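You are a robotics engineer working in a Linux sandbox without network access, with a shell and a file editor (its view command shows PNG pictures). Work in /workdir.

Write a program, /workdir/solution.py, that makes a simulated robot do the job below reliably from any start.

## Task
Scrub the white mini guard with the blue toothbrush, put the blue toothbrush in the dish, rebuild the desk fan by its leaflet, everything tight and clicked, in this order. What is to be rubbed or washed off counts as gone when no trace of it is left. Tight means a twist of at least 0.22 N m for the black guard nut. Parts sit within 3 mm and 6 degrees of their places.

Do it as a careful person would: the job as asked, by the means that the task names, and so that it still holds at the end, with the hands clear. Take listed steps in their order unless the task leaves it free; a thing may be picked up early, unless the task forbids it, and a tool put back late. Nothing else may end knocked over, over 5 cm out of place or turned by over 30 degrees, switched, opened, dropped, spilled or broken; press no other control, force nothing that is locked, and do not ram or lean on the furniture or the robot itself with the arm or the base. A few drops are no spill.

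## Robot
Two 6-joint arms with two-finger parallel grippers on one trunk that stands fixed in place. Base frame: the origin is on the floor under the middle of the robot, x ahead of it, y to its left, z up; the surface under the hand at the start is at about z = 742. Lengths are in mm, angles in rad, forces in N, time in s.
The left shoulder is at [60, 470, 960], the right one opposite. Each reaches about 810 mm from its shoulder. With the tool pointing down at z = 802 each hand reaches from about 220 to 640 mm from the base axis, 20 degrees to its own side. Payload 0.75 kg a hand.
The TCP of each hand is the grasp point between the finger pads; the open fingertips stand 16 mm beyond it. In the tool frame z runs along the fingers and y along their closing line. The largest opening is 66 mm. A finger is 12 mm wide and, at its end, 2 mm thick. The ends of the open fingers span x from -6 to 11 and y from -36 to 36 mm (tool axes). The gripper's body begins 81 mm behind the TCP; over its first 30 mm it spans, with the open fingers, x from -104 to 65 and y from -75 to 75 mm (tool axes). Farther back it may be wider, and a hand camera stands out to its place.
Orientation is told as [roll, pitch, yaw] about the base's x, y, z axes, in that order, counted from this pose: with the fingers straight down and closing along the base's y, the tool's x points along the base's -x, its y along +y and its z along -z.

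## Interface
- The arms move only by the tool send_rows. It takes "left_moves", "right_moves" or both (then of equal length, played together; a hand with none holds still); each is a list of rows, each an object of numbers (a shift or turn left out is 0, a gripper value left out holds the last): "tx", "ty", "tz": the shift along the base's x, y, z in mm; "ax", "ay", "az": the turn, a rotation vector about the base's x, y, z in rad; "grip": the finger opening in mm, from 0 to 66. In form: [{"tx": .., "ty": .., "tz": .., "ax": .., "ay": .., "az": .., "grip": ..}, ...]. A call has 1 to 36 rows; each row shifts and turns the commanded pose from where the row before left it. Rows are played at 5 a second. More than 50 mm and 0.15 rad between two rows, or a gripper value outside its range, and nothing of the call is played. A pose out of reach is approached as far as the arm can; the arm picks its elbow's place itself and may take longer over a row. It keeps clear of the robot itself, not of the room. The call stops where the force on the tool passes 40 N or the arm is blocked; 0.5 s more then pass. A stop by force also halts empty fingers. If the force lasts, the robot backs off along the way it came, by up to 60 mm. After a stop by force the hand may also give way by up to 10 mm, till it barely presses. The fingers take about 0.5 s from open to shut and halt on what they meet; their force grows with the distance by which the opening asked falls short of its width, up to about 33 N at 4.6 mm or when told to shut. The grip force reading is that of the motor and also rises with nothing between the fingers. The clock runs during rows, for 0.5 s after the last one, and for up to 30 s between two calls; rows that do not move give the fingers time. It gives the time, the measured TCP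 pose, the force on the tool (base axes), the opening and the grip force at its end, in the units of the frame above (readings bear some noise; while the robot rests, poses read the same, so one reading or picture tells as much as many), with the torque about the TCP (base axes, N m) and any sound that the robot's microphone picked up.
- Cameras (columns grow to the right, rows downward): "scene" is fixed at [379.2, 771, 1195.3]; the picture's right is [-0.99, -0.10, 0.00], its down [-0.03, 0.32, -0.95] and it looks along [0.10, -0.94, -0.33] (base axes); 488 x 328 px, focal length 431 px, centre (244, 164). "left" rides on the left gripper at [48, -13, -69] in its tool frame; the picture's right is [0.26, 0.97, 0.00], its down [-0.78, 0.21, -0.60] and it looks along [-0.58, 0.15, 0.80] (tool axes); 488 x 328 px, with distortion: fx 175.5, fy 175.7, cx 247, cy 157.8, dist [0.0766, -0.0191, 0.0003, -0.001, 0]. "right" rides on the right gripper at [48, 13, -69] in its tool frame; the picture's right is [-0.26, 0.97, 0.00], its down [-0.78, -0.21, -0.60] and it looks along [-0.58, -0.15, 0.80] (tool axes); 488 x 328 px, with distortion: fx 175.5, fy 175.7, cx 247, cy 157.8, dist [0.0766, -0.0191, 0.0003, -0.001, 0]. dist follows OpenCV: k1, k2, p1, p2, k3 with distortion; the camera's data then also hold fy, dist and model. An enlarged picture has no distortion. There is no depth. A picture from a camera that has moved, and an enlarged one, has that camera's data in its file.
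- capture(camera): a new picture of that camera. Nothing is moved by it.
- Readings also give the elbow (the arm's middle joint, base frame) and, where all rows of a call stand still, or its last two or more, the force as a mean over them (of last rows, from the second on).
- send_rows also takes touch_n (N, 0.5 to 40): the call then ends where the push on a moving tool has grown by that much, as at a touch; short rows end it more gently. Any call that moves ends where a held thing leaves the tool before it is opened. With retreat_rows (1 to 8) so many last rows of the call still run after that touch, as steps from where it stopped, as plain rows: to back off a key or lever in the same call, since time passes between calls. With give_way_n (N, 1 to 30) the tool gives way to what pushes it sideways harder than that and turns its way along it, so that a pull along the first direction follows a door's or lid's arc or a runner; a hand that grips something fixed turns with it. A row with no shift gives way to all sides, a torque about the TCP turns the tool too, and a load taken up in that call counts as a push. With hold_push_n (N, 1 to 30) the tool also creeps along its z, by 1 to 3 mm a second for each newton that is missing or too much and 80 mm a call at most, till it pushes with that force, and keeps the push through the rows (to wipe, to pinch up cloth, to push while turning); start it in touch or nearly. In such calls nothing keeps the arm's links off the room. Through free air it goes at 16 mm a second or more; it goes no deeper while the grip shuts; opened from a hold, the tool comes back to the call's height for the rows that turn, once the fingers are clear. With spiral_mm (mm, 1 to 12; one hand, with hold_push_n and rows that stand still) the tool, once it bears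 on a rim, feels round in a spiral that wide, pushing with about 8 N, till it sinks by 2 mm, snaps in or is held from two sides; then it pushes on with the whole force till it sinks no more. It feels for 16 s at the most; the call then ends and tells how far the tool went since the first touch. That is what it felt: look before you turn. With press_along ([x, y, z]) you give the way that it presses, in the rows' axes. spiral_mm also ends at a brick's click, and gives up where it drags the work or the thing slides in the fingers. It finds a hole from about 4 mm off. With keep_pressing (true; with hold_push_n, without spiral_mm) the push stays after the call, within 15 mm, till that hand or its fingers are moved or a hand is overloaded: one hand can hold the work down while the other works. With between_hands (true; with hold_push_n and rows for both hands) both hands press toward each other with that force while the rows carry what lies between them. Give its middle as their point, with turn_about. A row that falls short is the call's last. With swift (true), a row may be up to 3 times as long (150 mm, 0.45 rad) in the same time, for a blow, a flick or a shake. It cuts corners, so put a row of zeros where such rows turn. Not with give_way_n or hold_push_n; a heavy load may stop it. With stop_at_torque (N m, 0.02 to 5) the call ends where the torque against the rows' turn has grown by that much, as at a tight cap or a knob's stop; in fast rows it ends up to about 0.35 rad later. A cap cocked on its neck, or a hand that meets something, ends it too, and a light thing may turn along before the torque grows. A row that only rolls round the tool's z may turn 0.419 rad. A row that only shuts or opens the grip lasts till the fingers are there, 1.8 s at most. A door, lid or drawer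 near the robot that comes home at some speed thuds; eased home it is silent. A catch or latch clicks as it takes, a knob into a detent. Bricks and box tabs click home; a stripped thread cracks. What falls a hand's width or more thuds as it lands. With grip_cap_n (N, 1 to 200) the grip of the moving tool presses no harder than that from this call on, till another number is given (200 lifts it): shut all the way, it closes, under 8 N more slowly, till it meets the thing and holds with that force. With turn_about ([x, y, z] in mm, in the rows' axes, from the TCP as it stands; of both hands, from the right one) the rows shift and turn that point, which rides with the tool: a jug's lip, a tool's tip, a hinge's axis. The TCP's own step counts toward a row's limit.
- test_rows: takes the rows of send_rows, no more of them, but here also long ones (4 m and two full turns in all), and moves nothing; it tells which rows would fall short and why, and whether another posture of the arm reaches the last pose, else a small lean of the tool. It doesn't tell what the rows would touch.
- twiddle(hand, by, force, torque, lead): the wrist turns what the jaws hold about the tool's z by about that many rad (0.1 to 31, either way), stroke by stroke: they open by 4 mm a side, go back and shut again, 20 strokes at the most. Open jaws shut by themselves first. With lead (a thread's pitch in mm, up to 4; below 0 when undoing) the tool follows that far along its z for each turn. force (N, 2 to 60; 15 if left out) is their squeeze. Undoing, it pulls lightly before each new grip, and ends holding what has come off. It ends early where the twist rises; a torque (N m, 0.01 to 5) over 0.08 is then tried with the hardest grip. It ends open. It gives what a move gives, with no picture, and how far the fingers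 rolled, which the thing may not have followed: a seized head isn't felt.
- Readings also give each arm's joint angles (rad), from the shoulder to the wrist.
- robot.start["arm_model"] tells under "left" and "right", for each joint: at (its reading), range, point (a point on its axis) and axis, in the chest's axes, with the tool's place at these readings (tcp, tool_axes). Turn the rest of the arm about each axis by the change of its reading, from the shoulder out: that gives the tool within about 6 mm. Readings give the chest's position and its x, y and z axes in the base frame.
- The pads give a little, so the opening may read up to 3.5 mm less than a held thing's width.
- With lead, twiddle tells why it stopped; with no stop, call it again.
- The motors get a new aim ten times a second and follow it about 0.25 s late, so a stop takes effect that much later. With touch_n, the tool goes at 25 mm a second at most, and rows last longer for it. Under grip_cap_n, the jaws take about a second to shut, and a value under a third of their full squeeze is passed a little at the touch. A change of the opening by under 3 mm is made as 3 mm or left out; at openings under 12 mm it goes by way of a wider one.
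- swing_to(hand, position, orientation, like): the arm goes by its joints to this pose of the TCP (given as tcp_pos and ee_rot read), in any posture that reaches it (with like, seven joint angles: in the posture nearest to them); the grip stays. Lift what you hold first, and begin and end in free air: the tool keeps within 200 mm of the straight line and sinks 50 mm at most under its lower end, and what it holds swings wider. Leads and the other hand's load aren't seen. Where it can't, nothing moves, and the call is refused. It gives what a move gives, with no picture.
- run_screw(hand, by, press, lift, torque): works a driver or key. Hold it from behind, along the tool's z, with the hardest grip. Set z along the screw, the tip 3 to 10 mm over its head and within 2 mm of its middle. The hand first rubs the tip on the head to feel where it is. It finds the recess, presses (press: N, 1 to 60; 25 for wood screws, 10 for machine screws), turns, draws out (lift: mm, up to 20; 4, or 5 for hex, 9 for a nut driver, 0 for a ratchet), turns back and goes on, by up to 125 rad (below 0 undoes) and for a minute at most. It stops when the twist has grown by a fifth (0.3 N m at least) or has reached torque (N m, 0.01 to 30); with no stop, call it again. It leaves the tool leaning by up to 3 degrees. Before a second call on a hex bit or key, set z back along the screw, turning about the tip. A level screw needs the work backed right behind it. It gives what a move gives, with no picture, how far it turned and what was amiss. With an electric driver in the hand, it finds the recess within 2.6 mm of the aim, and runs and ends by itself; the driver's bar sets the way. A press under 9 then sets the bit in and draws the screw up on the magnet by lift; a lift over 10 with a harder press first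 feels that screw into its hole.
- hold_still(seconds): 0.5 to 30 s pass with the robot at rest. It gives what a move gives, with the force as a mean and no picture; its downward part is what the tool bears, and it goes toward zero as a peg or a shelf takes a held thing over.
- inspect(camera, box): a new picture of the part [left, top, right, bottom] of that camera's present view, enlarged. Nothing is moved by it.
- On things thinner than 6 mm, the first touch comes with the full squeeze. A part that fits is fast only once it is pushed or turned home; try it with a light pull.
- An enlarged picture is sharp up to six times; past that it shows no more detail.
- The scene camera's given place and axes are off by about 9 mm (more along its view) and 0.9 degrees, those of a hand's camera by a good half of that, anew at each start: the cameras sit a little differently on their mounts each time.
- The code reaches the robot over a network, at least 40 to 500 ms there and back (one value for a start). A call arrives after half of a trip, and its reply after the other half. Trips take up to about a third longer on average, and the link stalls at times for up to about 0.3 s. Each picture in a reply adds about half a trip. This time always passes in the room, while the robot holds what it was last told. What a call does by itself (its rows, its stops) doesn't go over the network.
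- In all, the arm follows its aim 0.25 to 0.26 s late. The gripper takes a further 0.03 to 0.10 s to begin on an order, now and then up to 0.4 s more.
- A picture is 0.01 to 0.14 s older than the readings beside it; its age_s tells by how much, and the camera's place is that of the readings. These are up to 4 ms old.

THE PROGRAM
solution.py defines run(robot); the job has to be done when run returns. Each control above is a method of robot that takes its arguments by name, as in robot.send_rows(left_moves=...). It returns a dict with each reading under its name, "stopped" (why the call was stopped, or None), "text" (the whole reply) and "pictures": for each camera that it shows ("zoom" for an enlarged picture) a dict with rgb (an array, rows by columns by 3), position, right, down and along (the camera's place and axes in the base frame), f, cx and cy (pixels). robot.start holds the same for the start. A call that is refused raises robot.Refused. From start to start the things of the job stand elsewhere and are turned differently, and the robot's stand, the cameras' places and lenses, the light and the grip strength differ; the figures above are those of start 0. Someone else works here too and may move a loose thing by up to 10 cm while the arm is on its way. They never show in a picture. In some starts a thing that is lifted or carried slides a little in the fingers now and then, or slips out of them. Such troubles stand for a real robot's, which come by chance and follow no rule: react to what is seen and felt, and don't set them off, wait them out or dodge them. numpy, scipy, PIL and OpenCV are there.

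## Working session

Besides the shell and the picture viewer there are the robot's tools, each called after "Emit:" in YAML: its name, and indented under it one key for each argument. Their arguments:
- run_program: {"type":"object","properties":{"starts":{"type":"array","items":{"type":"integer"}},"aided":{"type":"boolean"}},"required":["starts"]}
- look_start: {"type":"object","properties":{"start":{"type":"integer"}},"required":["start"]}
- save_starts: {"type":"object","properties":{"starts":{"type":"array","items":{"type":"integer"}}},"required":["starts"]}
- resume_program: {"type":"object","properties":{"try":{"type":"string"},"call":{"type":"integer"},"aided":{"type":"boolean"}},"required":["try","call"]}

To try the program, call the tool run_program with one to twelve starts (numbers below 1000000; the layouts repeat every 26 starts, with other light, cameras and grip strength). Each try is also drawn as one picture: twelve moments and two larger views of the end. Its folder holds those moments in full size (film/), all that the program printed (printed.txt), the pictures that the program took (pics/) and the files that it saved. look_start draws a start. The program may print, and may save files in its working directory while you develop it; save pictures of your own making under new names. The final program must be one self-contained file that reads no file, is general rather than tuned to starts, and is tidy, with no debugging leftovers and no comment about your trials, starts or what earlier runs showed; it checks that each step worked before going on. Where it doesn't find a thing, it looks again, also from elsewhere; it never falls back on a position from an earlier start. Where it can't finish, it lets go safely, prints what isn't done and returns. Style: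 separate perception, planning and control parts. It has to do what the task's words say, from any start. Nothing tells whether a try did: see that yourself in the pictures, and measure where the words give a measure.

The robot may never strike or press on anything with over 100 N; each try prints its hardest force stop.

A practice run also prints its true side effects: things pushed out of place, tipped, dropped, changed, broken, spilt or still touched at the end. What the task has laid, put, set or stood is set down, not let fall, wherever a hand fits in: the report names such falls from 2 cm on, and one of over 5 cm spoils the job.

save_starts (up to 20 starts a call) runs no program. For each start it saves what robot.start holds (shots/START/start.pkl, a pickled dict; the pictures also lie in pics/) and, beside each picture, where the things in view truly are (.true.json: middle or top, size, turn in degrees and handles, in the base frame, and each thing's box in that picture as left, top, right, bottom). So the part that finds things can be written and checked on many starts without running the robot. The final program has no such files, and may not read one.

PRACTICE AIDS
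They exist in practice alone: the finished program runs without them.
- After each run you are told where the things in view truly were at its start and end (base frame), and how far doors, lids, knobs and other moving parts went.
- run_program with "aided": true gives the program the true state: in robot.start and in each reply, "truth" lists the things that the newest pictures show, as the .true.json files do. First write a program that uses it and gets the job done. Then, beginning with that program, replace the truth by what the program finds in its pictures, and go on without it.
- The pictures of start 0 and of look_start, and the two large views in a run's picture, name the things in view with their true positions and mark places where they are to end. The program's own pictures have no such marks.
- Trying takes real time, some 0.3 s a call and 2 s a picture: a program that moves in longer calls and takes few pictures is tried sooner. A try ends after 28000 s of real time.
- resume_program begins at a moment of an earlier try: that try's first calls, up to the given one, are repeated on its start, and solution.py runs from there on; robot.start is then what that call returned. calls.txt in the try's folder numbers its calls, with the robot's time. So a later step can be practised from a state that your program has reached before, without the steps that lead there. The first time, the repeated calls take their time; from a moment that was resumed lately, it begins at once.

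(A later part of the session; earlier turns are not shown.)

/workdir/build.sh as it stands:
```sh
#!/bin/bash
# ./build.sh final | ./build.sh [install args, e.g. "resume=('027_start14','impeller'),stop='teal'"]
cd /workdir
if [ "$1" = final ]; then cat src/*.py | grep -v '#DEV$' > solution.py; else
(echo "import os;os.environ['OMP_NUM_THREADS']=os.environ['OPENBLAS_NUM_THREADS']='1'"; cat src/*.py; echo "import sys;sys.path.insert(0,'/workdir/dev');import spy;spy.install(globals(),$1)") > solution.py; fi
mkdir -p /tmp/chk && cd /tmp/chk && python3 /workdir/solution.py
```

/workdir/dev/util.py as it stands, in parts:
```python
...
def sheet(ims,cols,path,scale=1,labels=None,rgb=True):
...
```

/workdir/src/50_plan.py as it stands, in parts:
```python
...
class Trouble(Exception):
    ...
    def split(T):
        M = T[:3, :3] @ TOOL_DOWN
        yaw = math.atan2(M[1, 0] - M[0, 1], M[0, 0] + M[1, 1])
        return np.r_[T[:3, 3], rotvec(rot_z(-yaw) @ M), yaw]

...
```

Emit:
run_program:
  starts: [182,183,184,185,186,187,188,189,190,191]

```text
start 182: the program ran to its end; ended at 1397 s after 867 calls; force stops 0; side effects: none; picture: runs/066_start182/film.png
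truly, at the start (base frame, mm): blue toothbrush middle [476.0, -334.0, 759.0], turned -175.0 degrees; white mini guard middle [397.0, 80.0, 769.0], turned -89.0 degrees; dish top [325.0, -221.0, 746.0], turned -90.0 degrees; teal front guard middle [675.0, -211.0, 765.0], turned -180.0 degrees; black guard nut middle [682.0, 174.0, 749.0], turned -88.0 degrees; yellow impeller middle [648.0, 53.0, 762.0], turned 84.0 degrees; orange rim cap middle [534.0, -99.0, 750.0], turned -162.0 degrees; orange rim cap middle [442.0, -86.0, 750.0], turned -86.0 degrees; stator middle [460.0, 651.0, 763.0], turned -90.0 degrees; dish middle [325.0, -221.0, 748.0], turned -90.0 degrees; blue bearing cover middle [380.0, 454.0, 754.0], turned 90.0 degrees; rear motor frame middle [490.0, 466.0, 796.0], turned -90.0 degrees; brass thumb nut middle [315.0, 406.0, 749.0], turned 90.0 degrees; brush rest middle [447.0, -336.0, 752.0], turned -85.0 degrees
truly, at the end (base frame, mm): blue toothbrush middle [328.0, -218.0, 752.0], turned 89.0 degrees; white mini guard middle [446.0, -196.0, 864.0], turned 90.0 degrees; dish top [325.0, -221.0, 746.0], turned -90.0 degrees; teal front guard middle [445.0, -197.0, 898.0], turned -90.0 degrees; black guard nut middle [445.0, -196.0, 846.0], turned 102.0 degrees; yellow impeller middle [449.0, -198.0, 877.0], turned 13.0 degrees; orange rim cap middle [333.0, -196.0, 887.0], turned -161.0 degrees; orange rim cap middle [559.0, -196.0, 887.0], turned -134.0 degrees; brass thumb nut middle [315.0, 406.0, 749.0], turned 90.0 degrees; blue bearing cover middle [380.0, 454.0, 754.0], turned 90.0 degrees; black capacitor middle [377.0, 368.0, 757.0], turned -90.0 degrees; brass thumb nut middle [315.0, 354.0, 749.0], turned 90.0 degrees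; brass thumb nut middle [315.0, 302.0, 749.0], turned 90.0 degrees; white thermal fuse middle [368.0, 306.0, 754.0], turned -90.0 degrees; rear motor frame middle [490.0, 466.0, 796.0], turned -90.0 degrees; brush rest middle [447.0, -336.0, 752.0], turned -85.0 degrees
Trying to scrub the white guard: the white mini guard is not where it was.
The job is done.

start 183: the program ran to its end; ended at 1475 s after 864 calls; force stops 0; side effects: none; picture: runs/066_start183/film.png
truly, at the start (base frame, mm): blue toothbrush middle [470.0, -243.0, 759.0], turned -178.0 degrees; white mini guard middle [409.0, 166.0, 769.0], turned -88.0 degrees; dish top [325.0, -121.0, 746.0], turned -90.0 degrees; teal front guard middle [675.0, -111.0, 765.0], turned -180.0 degrees; black guard nut middle [619.0, 303.0, 749.0], turned -3.0 degrees; yellow impeller middle [641.0, 184.0, 762.0], turned 90.0 degrees; orange rim cap middle [536.0, -181.0, 750.0], turned 6.0 degrees; orange rim cap middle [381.0, 24.0, 750.0], turned 11.0 degrees; dish middle [325.0, -121.0, 748.0], turned -90.0 degrees; brush rest middle [441.0, -244.0, 752.0], turned -88.0 degrees; yellow shaft cap middle [368.0, 351.0, 753.0], turned 90.0 degrees; brass thumb nut middle [315.0, 350.0, 749.0], turned 90.0 degrees; white thermal fuse middle [368.0, 406.0, 754.0], turned -90.0 degrees; front motor shield middle [450.0, 381.0, 756.0], turned -90.0 degrees; brass thumb nut middle [315.0, 402.0, 749.0], turned 90.0 degrees; rotor middle [565.0, 371.0, 820.0], turned 90.0 degrees
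truly, at the end (base frame, mm): blue toothbrush middle [334.0, -118.0, 752.0], turned 85.0 degrees; white mini guard middle [445.0, -95.0, 864.0], turned 90.0 degrees; dish top [325.0, -121.0, 746.0], turned -90.0 degrees; teal front guard middle [444.0, -95.0, 898.0], turned 90.0 degrees; black guard nut middle [445.0, -96.0, 846.0], turned -94.0 degrees; yellow impeller middle [448.0, -93.0, 877.0], turned 84.0 degrees; orange rim cap middle [332.0, -96.0, 887.0], turned 132.0 degrees; orange rim cap middle [558.0, -95.0, 887.0], turned -96.0 degrees; brass thumb nut middle [315.0, 454.0, 749.0], turned 90.0 degrees; brass thumb nut middle [315.0, 402.0, 749.0], turned 90.0 degrees; brass thumb nut middle [315.0, 506.0, 749.0], turned 90.0 degrees; black capacitor middle [377.0, 468.0, 757.0], turned -90.0 degrees; white thermal fuse middle [368.0, 406.0, 754.0], turned -90.0 degrees; brass thumb nut middle [315.0, 350.0, 749.0], turned 90.0 degrees; yellow shaft cap middle [368.0, 351.0, 753.0], turned 90.0 degrees; blue bearing cover middle [380.0, 554.0, 754.0], turned 90.0 degrees
The job is done.

start 184: the program ran to its end; ended at 1035 s after 471 calls; force stops 0; side effects: none; picture: runs/066_start184/film.png
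truly, at the start (base frame, mm): blue toothbrush middle [479.0, -236.0, 759.0], turned -180.0 degrees; white mini guard middle [441.0, 175.0, 769.0], turned -84.0 degrees; dish top [325.0, -121.0, 746.0], turned -90.0 degrees; teal front guard middle [670.0, -91.0, 765.0], turned -179.0 degrees; black guard nut middle [650.0, 290.0, 749.0], turned -80.0 degrees; yellow impeller middle [692.0, 153.0, 762.0], turned -89.0 degrees; orange rim cap middle [394.0, 3.0, 750.0], turned 143.0 degrees; orange rim cap middle [511.0, -188.0, 750.0], turned 8.0 degrees; yellow shaft cap middle [368.0, 351.0, 753.0], turned 90.0 degrees; brass thumb nut middle [315.0, 350.0, 749.0], turned 90.0 degrees; front motor shield middle [450.0, 381.0, 756.0], turned -90.0 degrees; white thermal fuse middle [368.0, 406.0, 754.0], turned -90.0 degrees; rotor middle [565.0, 371.0, 820.0], turned 90.0 degrees; brass thumb nut middle [315.0, 402.0, 749.0], turned 90.0 degrees; dish middle [325.0, -121.0, 748.0], turned -90.0 degrees; drilled block middle [565.0, 371.0, 764.0], turned 90.0 degrees
truly, at the end (base frame, mm): blue toothbrush middle [441.0, -282.0, 755.0], turned -160.0 degrees; white mini guard middle [360.0, 146.0, 769.0], turned 3.0 degrees; dish top [325.0, -121.0, 746.0], turned -90.0 degrees; teal front guard middle [670.0, -91.0, 765.0], turned -179.0 degrees; black guard nut middle [650.0, 290.0, 749.0], turned -80.0 degrees; yellow impeller middle [692.0, 153.0, 762.0], turned -89.0 degrees; orange rim cap middle [394.0, 3.0, 750.0], turned 143.0 degrees; black capacitor middle [377.0, 468.0, 757.0], turned -90.0 degrees; white thermal fuse middle [368.0, 406.0, 754.0], turned -90.0 degrees; brass thumb nut middle [315.0, 350.0, 749.0], turned 90.0 degrees; yellow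 shaft cap middle [368.0, 351.0, 753.0], turned 90.0 degrees; blue bearing cover middle [380.0, 554.0, 754.0], turned 90.0 degrees; brown plug middle [475.0, -479.0, 770.0], turned 90.0 degrees; front motor shield middle [450.0, 381.0, 756.0], turned -90.0 degrees; brown plug middle [511.0, -479.0, 770.0], turned 90.0 degrees; brown lead middle [493.0, -386.0, 751.0]
Trying to scrub the white guard: the white mini guard is not where it was.
Trying to scrub the white guard: the blue toothbrush is not where it was.
Trying to scrub the white guard: no hand can get at the toothbrush.
Trying to scrub the white guard: no hand can get at the toothbrush.
Trying to scrub the white guard: no hand can get at the toothbrush.
Trying to scrub the white guard: no hand can get at the toothbrush.
Trying to scrub the white guard: no hand can get at the toothbrush.
Trying to scrub the white guard: no hand can get at the toothbrush.
Not done: scrub the white guard; put the toothbrush in the dish; clear the small parts from round the motor; mount the white guard; tighten the guard nut; click the impeller on; mount the teal guard; click the far rim cap on; click the near rim cap on

start 185: the program ran to its end; ended at 975 s after 538 calls; force stops 0; side effects: none; picture: runs/066_start185/film.png
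truly, at the start (base frame, mm): blue toothbrush middle [512.0, -199.0, 759.0], turned -180.0 degrees; white mini guard middle [416.0, 224.0, 769.0], turned -7.0 degrees; dish top [325.0, -71.0, 746.0], turned -90.0 degrees; teal front guard middle [675.0, -61.0, 765.0], turned -180.0 degrees; black guard nut middle [604.0, 319.0, 749.0], turned 92.0 degrees; yellow impeller middle [687.0, 193.0, 762.0], turned 110.0 degrees; orange rim cap middle [490.0, 57.0, 750.0], turned 98.0 degrees; orange rim cap middle [438.0, -129.0, 750.0], turned 83.0 degrees; dish middle [325.0, -71.0, 748.0], turned -90.0 degrees; yellow shaft cap middle [368.0, 401.0, 753.0], turned 90.0 degrees; brass thumb nut middle [315.0, 400.0, 749.0], turned 90.0 degrees; front motor shield middle [450.0, 431.0, 756.0], turned -90.0 degrees; white thermal fuse middle [368.0, 456.0, 754.0], turned -90.0 degrees; brass thumb nut middle [315.0, 452.0, 749.0], turned 90.0 degrees; rotor middle [565.0, 421.0, 820.0], turned 90.0 degrees; brush rest middle [483.0, -199.0, 752.0], turned -90.0 degrees
truly, at the end (base frame, mm): blue toothbrush middle [334.0, 145.0, 770.0], turned 165.0 degrees; white mini guard middle [368.0, 161.0, 769.0], turned 120.0 degrees; dish top [325.0, -71.0, 746.0], turned -90.0 degrees; teal front guard middle [675.0, -61.0, 765.0], turned -180.0 degrees; black guard nut middle [604.0, 319.0, 749.0], turned 92.0 degrees; yellow impeller middle [687.0, 193.0, 762.0], turned 110.0 degrees; orange rim cap middle [490.0, 57.0, 750.0], turned 98.0 degrees; orange rim cap middle [438.0, -129.0, 750.0], turned 83.0 degrees; white thermal fuse middle [368.0, 456.0, 754.0], turned -90.0 degrees; brass thumb nut middle [315.0, 400.0, 749.0], turned 90.0 degrees; yellow shaft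 cap middle [368.0, 401.0, 753.0], turned 90.0 degrees; black capacitor middle [377.0, 518.0, 757.0], turned -90.0 degrees; front motor shield middle [450.0, 431.0, 756.0], turned -90.0 degrees; brown plug middle [475.0, -429.0, 770.0], turned 90.0 degrees; blue bearing cover middle [380.0, 604.0, 754.0], turned 90.0 degrees; brown plug middle [511.0, -429.0, 770.0], turned 90.0 degrees
Trying to scrub the white guard: the white mini guard is not where it was.
Trying to scrub the white guard: the right hand was stopped: stopped in row 3 (right hand): the held thing left the tool; the commanded pose is now the measured one.
Trying to scrub the white guard: no hand can get at the toothbrush.
Trying to scrub the white guard: no hand can get at the toothbrush.
Trying to scrub the white guard: no hand can get at the toothbrush.
Trying to scrub the white guard: no hand can get at the toothbrush.
Trying to scrub the white guard: no hand can get at the toothbrush.
Trying to scrub the white guard: no hand can get at the toothbrush.
Not done: scrub the white guard; put the toothbrush in the dish; clear the small parts from round the motor; mount the white guard; tighten the guard nut; click the impeller on; mount the teal guard; click the far rim cap on; click the near rim cap on

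start 186: the program ran to its end; ended at 1344 s after 843 calls; force stops 0; side effects: none; picture: runs/066_start186/film.png
truly, at the start (base frame, mm): blue toothbrush middle [527.0, -200.0, 759.0], turned 179.0 degrees; white mini guard middle [430.0, 225.0, 769.0], turned -91.0 degrees; dish top [325.0, -71.0, 746.0], turned -90.0 degrees; teal front guard middle [662.0, -58.0, 765.0], turned 179.0 degrees; black guard nut middle [607.0, 334.0, 749.0], turned -54.0 degrees; yellow impeller middle [658.0, 193.0, 762.0], turned 97.0 degrees; orange rim cap middle [455.0, 91.0, 750.0], turned -166.0 degrees; orange rim cap middle [675.0, 315.0, 750.0], turned -115.0 degrees; dish middle [325.0, -71.0, 748.0], turned -90.0 degrees; brush rest middle [498.0, -199.0, 752.0], turned -91.0 degrees; yellow shaft cap middle [368.0, 401.0, 753.0], turned 90.0 degrees; brass thumb nut middle [315.0, 400.0, 749.0], turned 90.0 degrees; brown lead middle [493.0, -336.0, 751.0]; front motor shield middle [450.0, 431.0, 756.0], turned -90.0 degrees; white thermal fuse middle [368.0, 456.0, 754.0], turned -90.0 degrees; rotor middle [565.0, 421.0, 820.0], turned 90.0 degrees
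truly, at the end (base frame, mm): blue toothbrush middle [329.0, -68.0, 752.0], turned 88.0 degrees; white mini guard middle [445.0, -46.0, 864.0], turned -90.0 degrees; dish top [325.0, -71.0, 746.0], turned -90.0 degrees; teal front guard middle [446.0, -47.0, 898.0], turned -90.0 degrees; black guard nut middle [445.0, -46.0, 846.0], turned -145.0 degrees; yellow impeller middle [449.0, -44.0, 877.0], turned 66.0 degrees; orange rim cap middle [332.0, -46.0, 887.0], turned 175.0 degrees; brass thumb nut middle [315.0, 400.0, 749.0], turned 90.0 degrees; yellow shaft cap middle [368.0, 401.0, 753.0], turned 90.0 degrees; brown plug middle [475.0, -429.0, 770.0], turned 90.0 degrees; front motor shield middle [450.0, 431.0, 756.0], turned -90.0 degrees; brown plug middle [511.0, -429.0, 770.0], turned 90.0 degrees; blue plug middle [547.0, -429.0, 770.0], turned 90.0 degrees; rotor middle [565.0, 421.0, 820.0], turned 90.0 degrees; blue plug middle [583.0, -429.0, 770.0], turned 90.0 degrees; drilled block middle [565.0, 421.0, 764.0], turned 90.0 degrees
The job is done.

start 187: the program ran to its end; ended at 1362 s after 908 calls; force stops 0; side effects: none; picture: runs/066_start187/film.png
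truly, at the start (base frame, mm): blue toothbrush middle [487.0, -345.0, 759.0], turned -178.0 degrees; white mini guard middle [431.0, 85.0, 769.0], turned -101.0 degrees; dish top [325.0, -221.0, 746.0], turned -90.0 degrees; teal front guard middle [675.0, -211.0, 765.0], turned -180.0 degrees; black guard nut middle [527.0, -152.0, 749.0], turned -168.0 degrees; yellow impeller middle [681.0, 77.0, 762.0], turned 106.0 degrees; orange rim cap middle [433.0, -102.0, 750.0], turned 38.0 degrees; orange rim cap middle [497.0, -85.0, 750.0], turned 21.0 degrees; brush rest middle [458.0, -346.0, 752.0], turned -88.0 degrees; dish middle [325.0, -221.0, 748.0], turned -90.0 degrees; yellow shaft cap middle [368.0, 251.0, 753.0], turned 90.0 degrees; brass thumb nut middle [315.0, 250.0, 749.0], turned 90.0 degrees; front motor shield middle [450.0, 281.0, 756.0], turned -90.0 degrees; brown lead middle [493.0, -486.0, 751.0]; white thermal fuse middle [368.0, 306.0, 754.0], turned -90.0 degrees; brass thumb nut middle [315.0, 302.0, 749.0], turned 90.0 degrees
truly, at the end (base frame, mm): blue toothbrush middle [329.0, -217.0, 752.0], turned 87.0 degrees; white mini guard middle [446.0, -196.0, 864.0], turned 91.0 degrees; dish top [325.0, -221.0, 746.0], turned -90.0 degrees; teal front guard middle [447.0, -196.0, 898.0], turned -89.0 degrees; black guard nut middle [445.0, -196.0, 846.0], turned -147.0 degrees; yellow impeller middle [448.0, -199.0, 877.0], turned 4.0 degrees; orange rim cap middle [559.0, -194.0, 887.0], turned 34.0 degrees; orange rim cap middle [333.0, -198.0, 887.0], turned -6.0 degrees; brass thumb nut middle [315.0, 406.0, 749.0], turned 90.0 degrees; brass thumb nut middle [315.0, 354.0, 749.0], turned 90.0 degrees; brass thumb nut middle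 [315.0, 302.0, 749.0], turned 90.0 degrees; rear motor frame middle [490.0, 466.0, 796.0], turned -90.0 degrees; brush rest middle [458.0, -346.0, 752.0], turned -88.0 degrees; brown lead middle [493.0, -486.0, 751.0]; brass thumb nut middle [315.0, 250.0, 749.0], turned 90.0 degrees; yellow shaft cap middle [368.0, 251.0, 753.0], turned 90.0 degrees
Trying to scrub the white guard: the white mini guard is not where it was.
The job is done.

start 188: the program ran to its end; ended at 1277 s after 855 calls; force stops 0; side effects: none; picture: runs/066_start188/film.png
truly, at the start (base frame, mm): blue toothbrush middle [479.0, -236.0, 759.0], turned -180.0 degrees; white mini guard middle [397.0, 171.0, 769.0], turned -89.0 degrees; dish top [325.0, -121.0, 746.0], turned -90.0 degrees; teal front guard middle [644.0, -101.0, 765.0], turned -86.0 degrees; black guard nut middle [574.0, 249.0, 749.0], turned -8.0 degrees; yellow impeller middle [650.0, 118.0, 762.0], turned 82.0 degrees; orange rim cap middle [453.0, 34.0, 750.0], turned 147.0 degrees; orange rim cap middle [402.0, -185.0, 750.0], turned 114.0 degrees; dish middle [325.0, -121.0, 748.0], turned -90.0 degrees; brush rest middle [450.0, -236.0, 752.0], turned -90.0 degrees; brass thumb nut middle [315.0, 350.0, 749.0], turned 90.0 degrees; yellow shaft cap middle [368.0, 351.0, 753.0], turned 90.0 degrees; brass thumb nut middle [315.0, 402.0, 749.0], turned 90.0 degrees; white thermal fuse middle [368.0, 406.0, 754.0], turned -90.0 degrees; front motor shield middle [450.0, 381.0, 756.0], turned -90.0 degrees; brass thumb nut middle [315.0, 454.0, 749.0], turned 90.0 degrees
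truly, at the end (base frame, mm): blue toothbrush middle [334.0, -117.0, 752.0], turned 86.0 degrees; white mini guard middle [445.0, -97.0, 864.0], turned 90.0 degrees; dish top [325.0, -121.0, 746.0], turned -90.0 degrees; teal front guard middle [444.0, -97.0, 898.0], turned -90.0 degrees; black guard nut middle [445.0, -96.0, 846.0], turned -132.0 degrees; yellow impeller middle [449.0, -95.0, 877.0], turned 52.0 degrees; orange rim cap middle [332.0, -97.0, 887.0], turned -75.0 degrees; brass thumb nut middle [315.0, 454.0, 749.0], turned 90.0 degrees; brass thumb nut middle [315.0, 402.0, 749.0], turned 90.0 degrees; black capacitor middle [377.0, 468.0, 757.0], turned -90.0 degrees; white thermal fuse middle [368.0, 406.0, 754.0], turned -90.0 degrees; brass thumb nut middle [315.0, 350.0, 749.0], turned 90.0 degrees; yellow shaft cap middle [368.0, 351.0, 753.0], turned 90.0 degrees; blue bearing cover middle [380.0, 554.0, 754.0], turned 90.0 degrees; front motor shield middle [450.0, 381.0, 756.0], turned -90.0 degrees; brown lead middle [493.0, -386.0, 751.0]
The job is done.

start 189: the program ran to its end; ended at 1198 s after 789 calls; force stops 0; side effects: none; picture: runs/066_start189/film.png
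truly, at the start (base frame, mm): blue toothbrush middle [520.0, -301.0, 759.0], turned -178.0 degrees; white mini guard middle [458.0, 44.0, 769.0], turned -91.0 degrees; dish top [375.0, -221.0, 746.0], turned -90.0 degrees; teal front guard middle [725.0, -211.0, 765.0], turned -180.0 degrees; black guard nut middle [545.0, 204.0, 749.0], turned 179.0 degrees; yellow impeller middle [703.0, 92.0, 762.0], turned -23.0 degrees; orange rim cap middle [561.0, -107.0, 750.0], turned 168.0 degrees; orange rim cap middle [592.0, -152.0, 750.0], turned -163.0 degrees; brass thumb nut middle [365.0, 250.0, 749.0], turned 90.0 degrees; yellow shaft cap middle [418.0, 251.0, 753.0], turned 90.0 degrees; brass thumb nut middle [365.0, 302.0, 749.0], turned 90.0 degrees; white thermal fuse middle [418.0, 306.0, 754.0], turned -90.0 degrees; dish middle [375.0, -221.0, 748.0], turned -90.0 degrees; front motor shield middle [500.0, 281.0, 756.0], turned -90.0 degrees; brass thumb nut middle [365.0, 354.0, 749.0], turned 90.0 degrees; black capacitor middle [427.0, 368.0, 757.0], turned -90.0 degrees
truly, at the end (base frame, mm): blue toothbrush middle [387.0, -219.0, 752.0], turned 83.0 degrees; white mini guard middle [495.0, -196.0, 864.0], turned 90.0 degrees; dish top [375.0, -221.0, 746.0], turned -90.0 degrees; teal front guard middle [494.0, -196.0, 898.0], turned 90.0 degrees; black guard nut middle [495.0, -196.0, 846.0], turned 166.0 degrees; yellow impeller middle [491.0, -195.0, 877.0], turned -143.0 degrees; orange rim cap middle [608.0, -196.0, 887.0], turned 13.0 degrees; orange rim cap middle [382.0, -196.0, 887.0], turned -97.0 degrees; brass thumb nut middle [365.0, 406.0, 749.0], turned 90.0 degrees; blue bearing cover middle [430.0, 454.0, 754.0], turned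 90.0 degrees; brass thumb nut middle [365.0, 354.0, 749.0], turned 90.0 degrees; black capacitor middle [427.0, 368.0, 757.0], turned -90.0 degrees; brass thumb nut middle [365.0, 302.0, 749.0], turned 90.0 degrees; white thermal fuse middle [418.0, 306.0, 754.0], turned -90.0 degrees; brass thumb nut middle [365.0, 250.0, 749.0], turned 90.0 degrees; rear motor frame middle [540.0, 466.0, 796.0], turned -90.0 degrees
The job is done.

start 190: the program ran to its end; ended at 1349 s after 810 calls; force stops 0; side effects: none; picture: runs/066_start190/film.png
truly, at the start (base frame, mm): blue toothbrush middle [426.0, -257.0, 759.0], turned 164.0 degrees; white mini guard middle [371.0, 115.0, 769.0], turned 9.0 degrees; dish top [275.0, -171.0, 746.0], turned -90.0 degrees; teal front guard middle [625.0, -161.0, 765.0], turned -180.0 degrees; black guard nut middle [552.0, 233.0, 749.0], turned -152.0 degrees; yellow impeller middle [606.0, 98.0, 762.0], turned 102.0 degrees; orange rim cap middle [491.0, -184.0, 750.0], turned -148.0 degrees; orange rim cap middle [329.0, -182.0, 750.0], turned 55.0 degrees; dish middle [275.0, -171.0, 748.0], turned -90.0 degrees; brush rest middle [398.0, -249.0, 752.0], turned -106.0 degrees; yellow shaft cap middle [318.0, 301.0, 753.0], turned 90.0 degrees; brass thumb nut middle [265.0, 300.0, 749.0], turned 90.0 degrees; front motor shield middle [400.0, 331.0, 756.0], turned -90.0 degrees; white thermal fuse middle [318.0, 356.0, 754.0], turned -90.0 degrees; rotor middle [515.0, 321.0, 820.0], turned 90.0 degrees; brass thumb nut middle [265.0, 352.0, 749.0], turned 90.0 degrees
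truly, at the end (base frame, mm): blue toothbrush middle [280.0, -168.0, 752.0], turned 88.0 degrees; white mini guard middle [395.0, -146.0, 864.0], turned 91.0 degrees; dish top [275.0, -171.0, 746.0], turned -90.0 degrees; teal front guard middle [395.0, -145.0, 898.0], turned -89.0 degrees; black guard nut middle [395.0, -146.0, 846.0], turned 133.0 degrees; yellow impeller middle [399.0, -145.0, 877.0], turned 55.0 degrees; orange rim cap middle [282.0, -147.0, 887.0], turned 57.0 degrees; orange rim cap middle [508.0, -144.0, 887.0], turned 14.0 degrees; black capacitor middle [327.0, 418.0, 757.0], turned -90.0 degrees; blue bearing cover middle [330.0, 504.0, 754.0], turned 90.0 degrees; brass thumb nut middle [265.0, 456.0, 749.0], turned 90.0 degrees; brass thumb nut middle [265.0, 404.0, 749.0], turned 90.0 degrees; white thermal fuse middle [318.0, 356.0, 754.0], turned -90.0 degrees; brown plug middle [425.0, -529.0, 770.0], turned 90.0 degrees; brass thumb nut middle [265.0, 352.0, 749.0], turned 90.0 degrees; rear motor frame middle [440.0, 516.0, 796.0], turned -90.0 degrees
Trying to scrub the white guard: the white mini guard is not where it was.
The job is done.

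start 191: the program ran to its end; ended at 1481 s after 961 calls; force stops 0; side effects: none; picture: runs/066_start191/film.png
truly, at the start (base frame, mm): blue toothbrush middle [481.0, -247.0, 759.0], turned -178.0 degrees; white mini guard middle [446.0, 147.0, 769.0], turned -90.0 degrees; dish top [325.0, -121.0, 746.0], turned -90.0 degrees; teal front guard middle [675.0, -111.0, 765.0], turned -180.0 degrees; black guard nut middle [636.0, 269.0, 749.0], turned 96.0 degrees; yellow impeller middle [677.0, 136.0, 762.0], turned 102.0 degrees; orange rim cap middle [394.0, 3.0, 750.0], turned -67.0 degrees; orange rim cap middle [400.0, -188.0, 750.0], turned -78.0 degrees; dish middle [325.0, -121.0, 748.0], turned -90.0 degrees; brush rest middle [452.0, -247.0, 752.0], turned -88.0 degrees; brass thumb nut middle [315.0, 350.0, 749.0], turned 90.0 degrees; yellow shaft cap middle [368.0, 351.0, 753.0], turned 90.0 degrees; brown lead middle [493.0, -386.0, 751.0]; brass thumb nut middle [315.0, 402.0, 749.0], turned 90.0 degrees; white thermal fuse middle [368.0, 406.0, 754.0], turned -90.0 degrees
truly, at the end (base frame, mm): blue toothbrush middle [325.0, -118.0, 752.0], turned 90.0 degrees; white mini guard middle [446.0, -96.0, 864.0], turned 90.0 degrees; dish top [325.0, -121.0, 746.0], turned -90.0 degrees; teal front guard middle [445.0, -97.0, 898.0], turned 90.0 degrees; black guard nut middle [445.0, -96.0, 846.0], turned 70.0 degrees; yellow impeller middle [449.0, -94.0, 877.0], turned 79.0 degrees; orange rim cap middle [559.0, -95.0, 887.0], turned -162.0 degrees; orange rim cap middle [333.0, -96.0, 887.0], turned 30.0 degrees; brass thumb nut middle [315.0, 454.0, 749.0], turned 90.0 degrees; brass thumb nut middle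 [315.0, 402.0, 749.0], turned 90.0 degrees; black capacitor middle [377.0, 468.0, 757.0], turned -90.0 degrees; white thermal fuse middle [368.0, 406.0, 754.0], turned -90.0 degrees; brass thumb nut middle [315.0, 350.0, 749.0], turned 90.0 degrees; yellow shaft cap middle [368.0, 351.0, 753.0], turned 90.0 degrees; blue bearing cover middle [380.0, 554.0, 754.0], turned 90.0 degrees; brown plug middle [475.0, -479.0, 770.0], turned 90.0 degrees
Trying to scrub the white guard: the white mini guard is not where it was.
Trying to put the toothbrush in the dish: the blue toothbrush is not where it was.
The job is done.
```

```bash
cd /workdir; ls runs/066_start184 runs/066_start184/film; ls runs/066_start184/pics | tail -12; ls runs/066_start185/pics | tail -8; tail -12 runs/066_start184/calls.txt | cut -c1-150; du -sh runs; df -h /workdir | tail -1
```

```text
runs/066_start184:
calls.txt
film
film.png
pics
printed.txt
solution.py

runs/066_start184/film:
00_0s.png
01_37s.png
02_60s.png
03_101s.png
04_175s.png
05_230s.png
06_320s.png
07_403s.png
08_590s.png
09_807s.png
10_898s.png
11_1035s.png
505_zoom.json
505_zoom.png
506_zoom.json
506_zoom.png
512_zoom.json
512_zoom.png
513_zoom.json
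513_zoom.png
520_zoom.json
520_zoom.png
521_zoom.json
521_zoom.png
577_zoom.json
577_zoom.png
578_zoom.json
578_zoom.png
585_zoom.json
585_zoom.png
586_zoom.json
586_zoom.png
460 996.4 s swing_to
461 996.8 s inspect
462 997.6 s inspect
463 1011.2 s swing_to
464 1013.5 s send_rows
465 1014.7 s swing_to
466 1016.3 s send_rows
467 1017.4 s swing_to
468 1017.8 s inspect
469 1018.7 s inspect
470 1034.0 s send_rows
471 1035.1 s swing_to
11G	runs
/dev/vda        252G   12G   70G  15% /
```

```bash
cd /workdir && cat dev/util.py | head -30; python3 - <<'EOF'
import sys;sys.path.insert(0,'dev')
from util import *
import cv2,glob
ims=[];L=[]
for s in (184,185):
    w=sorted(glob.glob(f'runs/066_start{s}/pics/*_right.png')+glob.glob(f'runs/066_start{s}/pics/*_left.png'))[-3]
    n=int(w.split('/')[-1][:3]);z=[f for f in sorted(glob.glob(f'runs/066_start{s}/pics/*_zoom.png')) if int(f.split('/')[-1][:3])>n]
    for f in [z[0],z[3],z[4]]:
        im=cv2.imread(f)[...,::-1];k=520/max(im.shape[1],im.shape[0]*1.3);ims.append(cv2.resize(im,None,fx=k,fy=k,interpolation=cv2.INTER_AREA));L.append(f[14:17]+' '+f[-12:-4])
sheet(ims,3,'v/a.png',labels=L)
EOF
```

```text
import pickle,json,numpy as np,cv2,glob,os
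def load(s): return pickle.load(open(f'/workdir/shots/{s}/start.pkl','rb'))
def truth(s):
    return json.load(open(f'/workdir/shots/{s}/pics/000_scene.true.json'))['things']
def sheet(ims,cols,path,scale=1,labels=None,rgb=True):
    out=[]
    H=max(i.shape[0] for i in ims);W=max(i.shape[1] for i in ims)
    for k,i in enumerate(ims):
        if i.ndim==2: i=np.dstack([i]*3)
        c=np.zeros((H,W,3),np.uint8);c[:i.shape[0],:i.shape[1]]=i
        if scale!=1: c=cv2.resize(c,None,fx=scale,fy=scale,interpolation=cv2.INTER_CUBIC if scale>1 else cv2.INTER_AREA)
        if labels is not None:
            cv2.putText(c,str(labels[k]),(3,16),0,0.55,(0,0,0),3);cv2.putText(c,str(labels[k]),(3,16),0,0.55,(255,255,0),1)
        out.append(c)
    while len(out)%cols: out.append(np.zeros_like(out[0]))
    g=np.vstack([np.hstack(out[r:r+cols]) for r in range(0,len(out),cols)])
    cv2.imwrite(path,g[:,:,::-1] if rgb else g)
```

View /workdir/v/a.png

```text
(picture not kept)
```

```bash
cd /workdir && cat > dev/pv.py <<'EOF'
"""contact sheet of a run's own pictures: pv.py RUN first last [w cols]"""
import sys;sys.path.insert(0,'/workdir/dev')
from util import *
run,a,b=sys.argv[1],int(sys.argv[2]),int(sys.argv[3]);w=int(sys.argv[4]) if len(sys.argv)>4 else 200;c=int(sys.argv[5]) if len(sys.argv)>5 else 8
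F=[f for f in sorted(glob.glob(f'/workdir/runs/{run}/pics/*.png'),key=lambda f:int(f.split('/')[-1].split('_')[0])) if a<=int(f.split('/')[-1].split('_')[0])<=b]
ims=[]
for f in F:
    im=cv2.imread(f)[...,::-1];k=w/max(im.shape[1],im.shape[0]*1.3);ims.append(cv2.resize(im,None,fx=k,fy=k,interpolation=cv2.INTER_AREA))
sheet(ims,c,'/workdir/v/a.png',labels=[f.split('/')[-1].split('_')[0] for f in F])
EOF
ls runs/066_start184/pics/*.png | sed 's/.*\///; s/_zoom.png//; s/.png//' | awk '$1+0>75 && $1+0<330' | tr '\n' ' '; python3 dev/pv.py 066_start184 130 260 195 8
```

```text
077_left 078_right 079 080 082_left 084_right 085 086 098 101 112 128 129 136 139 155 156 161 163 173 228 229 232 233 238 245_left 246 249_left 250 254_left 255 258_left 259 262_left 263 267 270 275 277 291 303 304 307 308 312 314 322 
```

View /workdir/v/a.png

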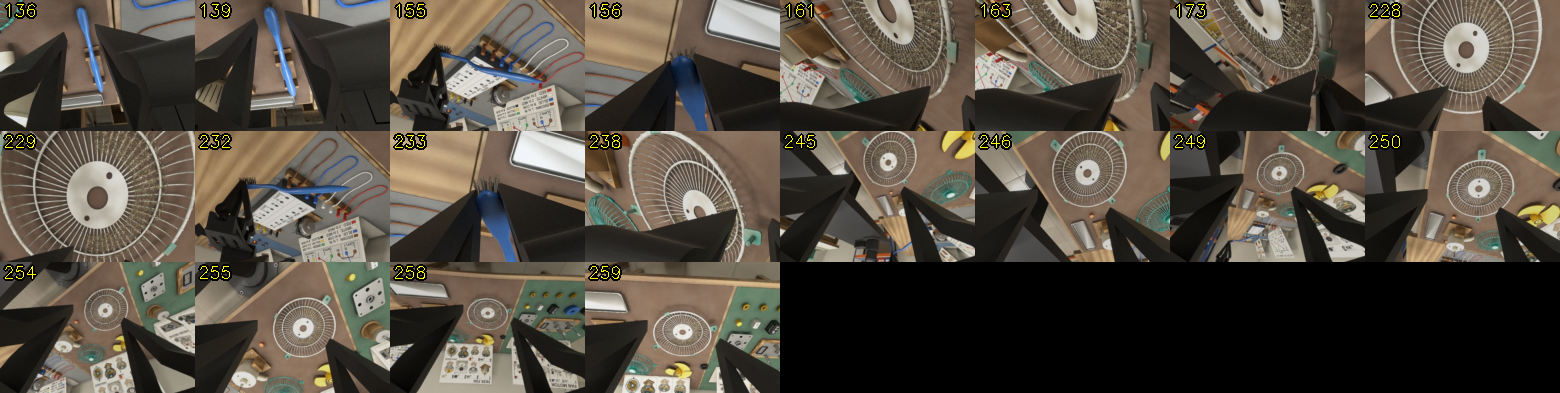

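```bash
cd /workdir && ls runs/066_start184/pics/*.png | sed 's/.*\///; s/_zoom.png//; s/.png//' | awk '$1+0>=322 && $1+0<470' | tr '\n' ' '; python3 dev/pv.py 066_start184 345 458 260 6
```

```text
322 347 348 351 353 357 359 365 408 409 412 413 419 420 442 450 451 457_right 458 462_right 463 466_right 467 
```

View /workdir/v/a.png

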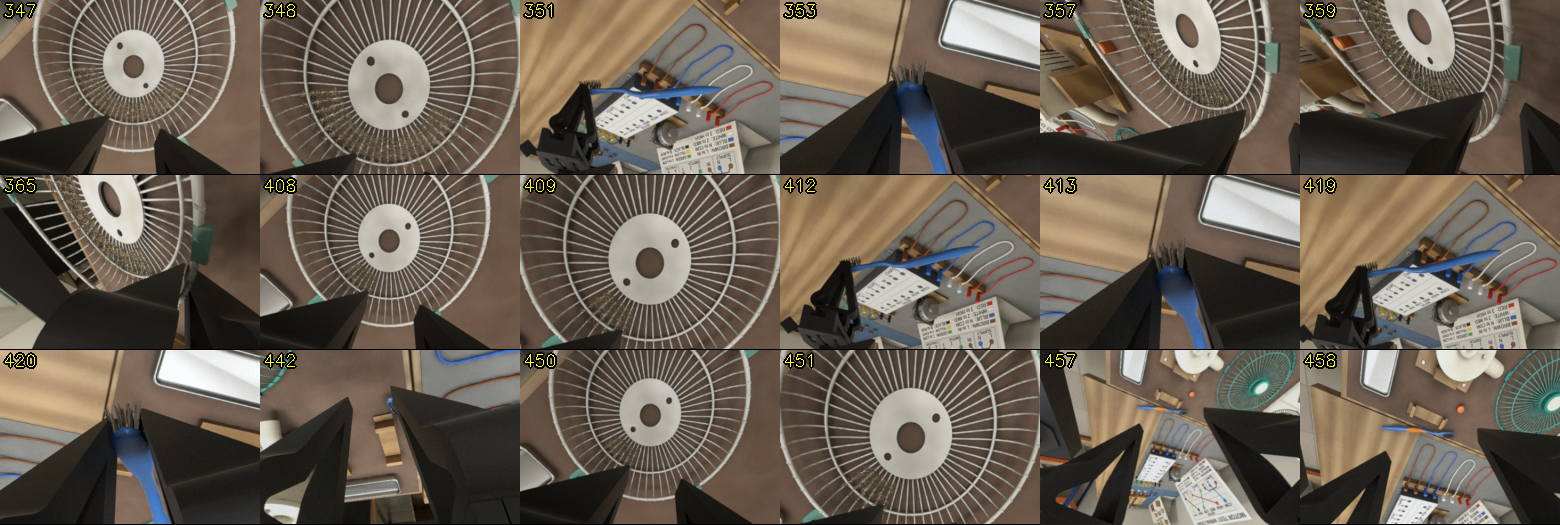

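```bash
cd /workdir && ./build.sh "troubles=5,stop='clear the small'"
```

```text
(no output)
```

Emit:
run_program:
  starts: [184,185,191]

```text
start 184: the program ran to its end; ended at 846 s after 400 calls; force stops 0; side effects: none; picture: runs/067_start184/film.png
truly, at the start (base frame, mm): blue toothbrush middle [479.0, -236.0, 759.0], turned -180.0 degrees; white mini guard middle [441.0, 175.0, 769.0], turned -84.0 degrees; dish top [325.0, -121.0, 746.0], turned -90.0 degrees; teal front guard middle [670.0, -91.0, 765.0], turned -179.0 degrees; black guard nut middle [650.0, 290.0, 749.0], turned -80.0 degrees; yellow impeller middle [692.0, 153.0, 762.0], turned -89.0 degrees; orange rim cap middle [394.0, 3.0, 750.0], turned 143.0 degrees; orange rim cap middle [511.0, -188.0, 750.0], turned 8.0 degrees; yellow shaft cap middle [368.0, 351.0, 753.0], turned 90.0 degrees; brass thumb nut middle [315.0, 350.0, 749.0], turned 90.0 degrees; front motor shield middle [450.0, 381.0, 756.0], turned -90.0 degrees; white thermal fuse middle [368.0, 406.0, 754.0], turned -90.0 degrees; rotor middle [565.0, 371.0, 820.0], turned 90.0 degrees; brass thumb nut middle [315.0, 402.0, 749.0], turned 90.0 degrees; dish middle [325.0, -121.0, 748.0], turned -90.0 degrees; drilled block middle [565.0, 371.0, 764.0], turned 90.0 degrees
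truly, at the end (base frame, mm): blue toothbrush middle [326.0, -115.0, 752.0], turned 90.0 degrees; white mini guard middle [365.0, 152.0, 769.0], turned -64.0 degrees; dish top [325.0, -121.0, 746.0], turned -90.0 degrees; teal front guard middle [670.0, -91.0, 765.0], turned -179.0 degrees; black guard nut middle [650.0, 290.0, 749.0], turned -80.0 degrees; yellow impeller middle [692.0, 153.0, 762.0], turned -89.0 degrees; orange rim cap middle [394.0, 3.0, 750.0], turned 143.0 degrees; orange rim cap middle [511.0, -188.0, 750.0], turned 8.0 degrees; dish middle [325.0, -121.0, 748.0], turned -90.0 degrees; brush rest middle [450.0, -236.0, 752.0], turned -90.0 degrees; brass thumb nut middle [315.0, 454.0, 749.0], turned 90.0 degrees; brass thumb nut middle [315.0, 402.0, 749.0], turned 90.0 degrees; black capacitor middle [377.0, 468.0, 757.0], turned -90.0 degrees; white thermal fuse middle [368.0, 406.0, 754.0], turned -90.0 degrees; brass thumb nut middle [315.0, 350.0, 749.0], turned 90.0 degrees; yellow shaft cap middle [368.0, 351.0, 753.0], turned 90.0 degrees

start 185: the program ran to its end; ended at 983 s after 517 calls; force stops 0; side effects: none; picture: runs/067_start185/film.png
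truly, at the start (base frame, mm): blue toothbrush middle [512.0, -199.0, 759.0], turned -180.0 degrees; white mini guard middle [416.0, 224.0, 769.0], turned -7.0 degrees; dish top [325.0, -71.0, 746.0], turned -90.0 degrees; teal front guard middle [675.0, -61.0, 765.0], turned -180.0 degrees; black guard nut middle [604.0, 319.0, 749.0], turned 92.0 degrees; yellow impeller middle [687.0, 193.0, 762.0], turned 110.0 degrees; orange rim cap middle [490.0, 57.0, 750.0], turned 98.0 degrees; orange rim cap middle [438.0, -129.0, 750.0], turned 83.0 degrees; dish middle [325.0, -71.0, 748.0], turned -90.0 degrees; yellow shaft cap middle [368.0, 401.0, 753.0], turned 90.0 degrees; brass thumb nut middle [315.0, 400.0, 749.0], turned 90.0 degrees; front motor shield middle [450.0, 431.0, 756.0], turned -90.0 degrees; white thermal fuse middle [368.0, 456.0, 754.0], turned -90.0 degrees; brass thumb nut middle [315.0, 452.0, 749.0], turned 90.0 degrees; rotor middle [565.0, 421.0, 820.0], turned 90.0 degrees; brush rest middle [483.0, -199.0, 752.0], turned -90.0 degrees
truly, at the end (base frame, mm): blue toothbrush middle [335.0, -68.0, 752.0], turned 85.0 degrees; white mini guard middle [370.0, 157.0, 769.0], turned -27.0 degrees; dish top [325.0, -71.0, 746.0], turned -90.0 degrees; teal front guard middle [675.0, -61.0, 765.0], turned -180.0 degrees; black guard nut middle [604.0, 319.0, 749.0], turned 92.0 degrees; yellow impeller middle [687.0, 193.0, 762.0], turned 110.0 degrees; orange rim cap middle [490.0, 57.0, 750.0], turned 98.0 degrees; orange rim cap middle [438.0, -129.0, 750.0], turned 83.0 degrees; dish middle [325.0, -71.0, 748.0], turned -90.0 degrees; brush rest middle [483.0, -198.0, 752.0], turned -90.0 degrees; brass thumb nut middle [315.0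, 452.0, 749.0], turned 90.0 degrees; brass thumb nut middle [315.0, 400.0, 749.0], turned 90.0 degrees; white thermal fuse middle [368.0, 456.0, 754.0], turned -90.0 degrees; brass thumb nut middle [315.0, 504.0, 749.0], turned 90.0 degrees; yellow shaft cap middle [368.0, 401.0, 753.0], turned 90.0 degrees; black capacitor middle [377.0, 518.0, 757.0], turned -90.0 degrees

start 191: the program ran to its end; ended at 811 s after 513 calls; force stops 0; side effects: none; picture: runs/067_start191/film.png
truly, at the start (base frame, mm): blue toothbrush middle [481.0, -247.0, 759.0], turned -178.0 degrees; white mini guard middle [446.0, 147.0, 769.0], turned -90.0 degrees; dish top [325.0, -121.0, 746.0], turned -90.0 degrees; teal front guard middle [675.0, -111.0, 765.0], turned -180.0 degrees; black guard nut middle [636.0, 269.0, 749.0], turned 96.0 degrees; yellow impeller middle [677.0, 136.0, 762.0], turned 102.0 degrees; orange rim cap middle [394.0, 3.0, 750.0], turned -67.0 degrees; orange rim cap middle [400.0, -188.0, 750.0], turned -78.0 degrees; dish middle [325.0, -121.0, 748.0], turned -90.0 degrees; brush rest middle [452.0, -247.0, 752.0], turned -88.0 degrees; brass thumb nut middle [315.0, 350.0, 749.0], turned 90.0 degrees; yellow shaft cap middle [368.0, 351.0, 753.0], turned 90.0 degrees; brown lead middle [493.0, -386.0, 751.0]; brass thumb nut middle [315.0, 402.0, 749.0], turned 90.0 degrees; white thermal fuse middle [368.0, 406.0, 754.0], turned -90.0 degrees
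truly, at the end (base frame, mm): blue toothbrush middle [329.0, -117.0, 752.0], turned 88.0 degrees; white mini guard middle [361.0, 136.0, 769.0], turned 69.0 degrees; dish top [325.0, -121.0, 746.0], turned -90.0 degrees; teal front guard middle [670.0, -151.0, 765.0], turned -180.0 degrees; black guard nut middle [636.0, 269.0, 749.0], turned 96.0 degrees; yellow impeller middle [677.0, 136.0, 762.0], turned 102.0 degrees; orange rim cap middle [394.0, 3.0, 750.0], turned -67.0 degrees; orange rim cap middle [400.0, -188.0, 750.0], turned -78.0 degrees; dish middle [325.0, -121.0, 748.0], turned -90.0 degrees; brush rest middle [452.0, -247.0, 752.0], turned -88.0 degrees; brass thumb nut middle [315.0, 454.0, 749.0], turned 90.0 degrees; brass thumb nut middle [315.0, 402.0, 749.0], turned 90.0 degrees; black capacitor middle [377.0, 468.0, 757.0], turned -90.0 degrees; white thermal fuse middle [368.0, 406.0, 754.0], turned -90.0 degrees; brass thumb nut middle [315.0, 350.0, 749.0], turned 90.0 degrees; yellow shaft cap middle [368.0, 351.0, 753.0], turned 90.0 degrees
```

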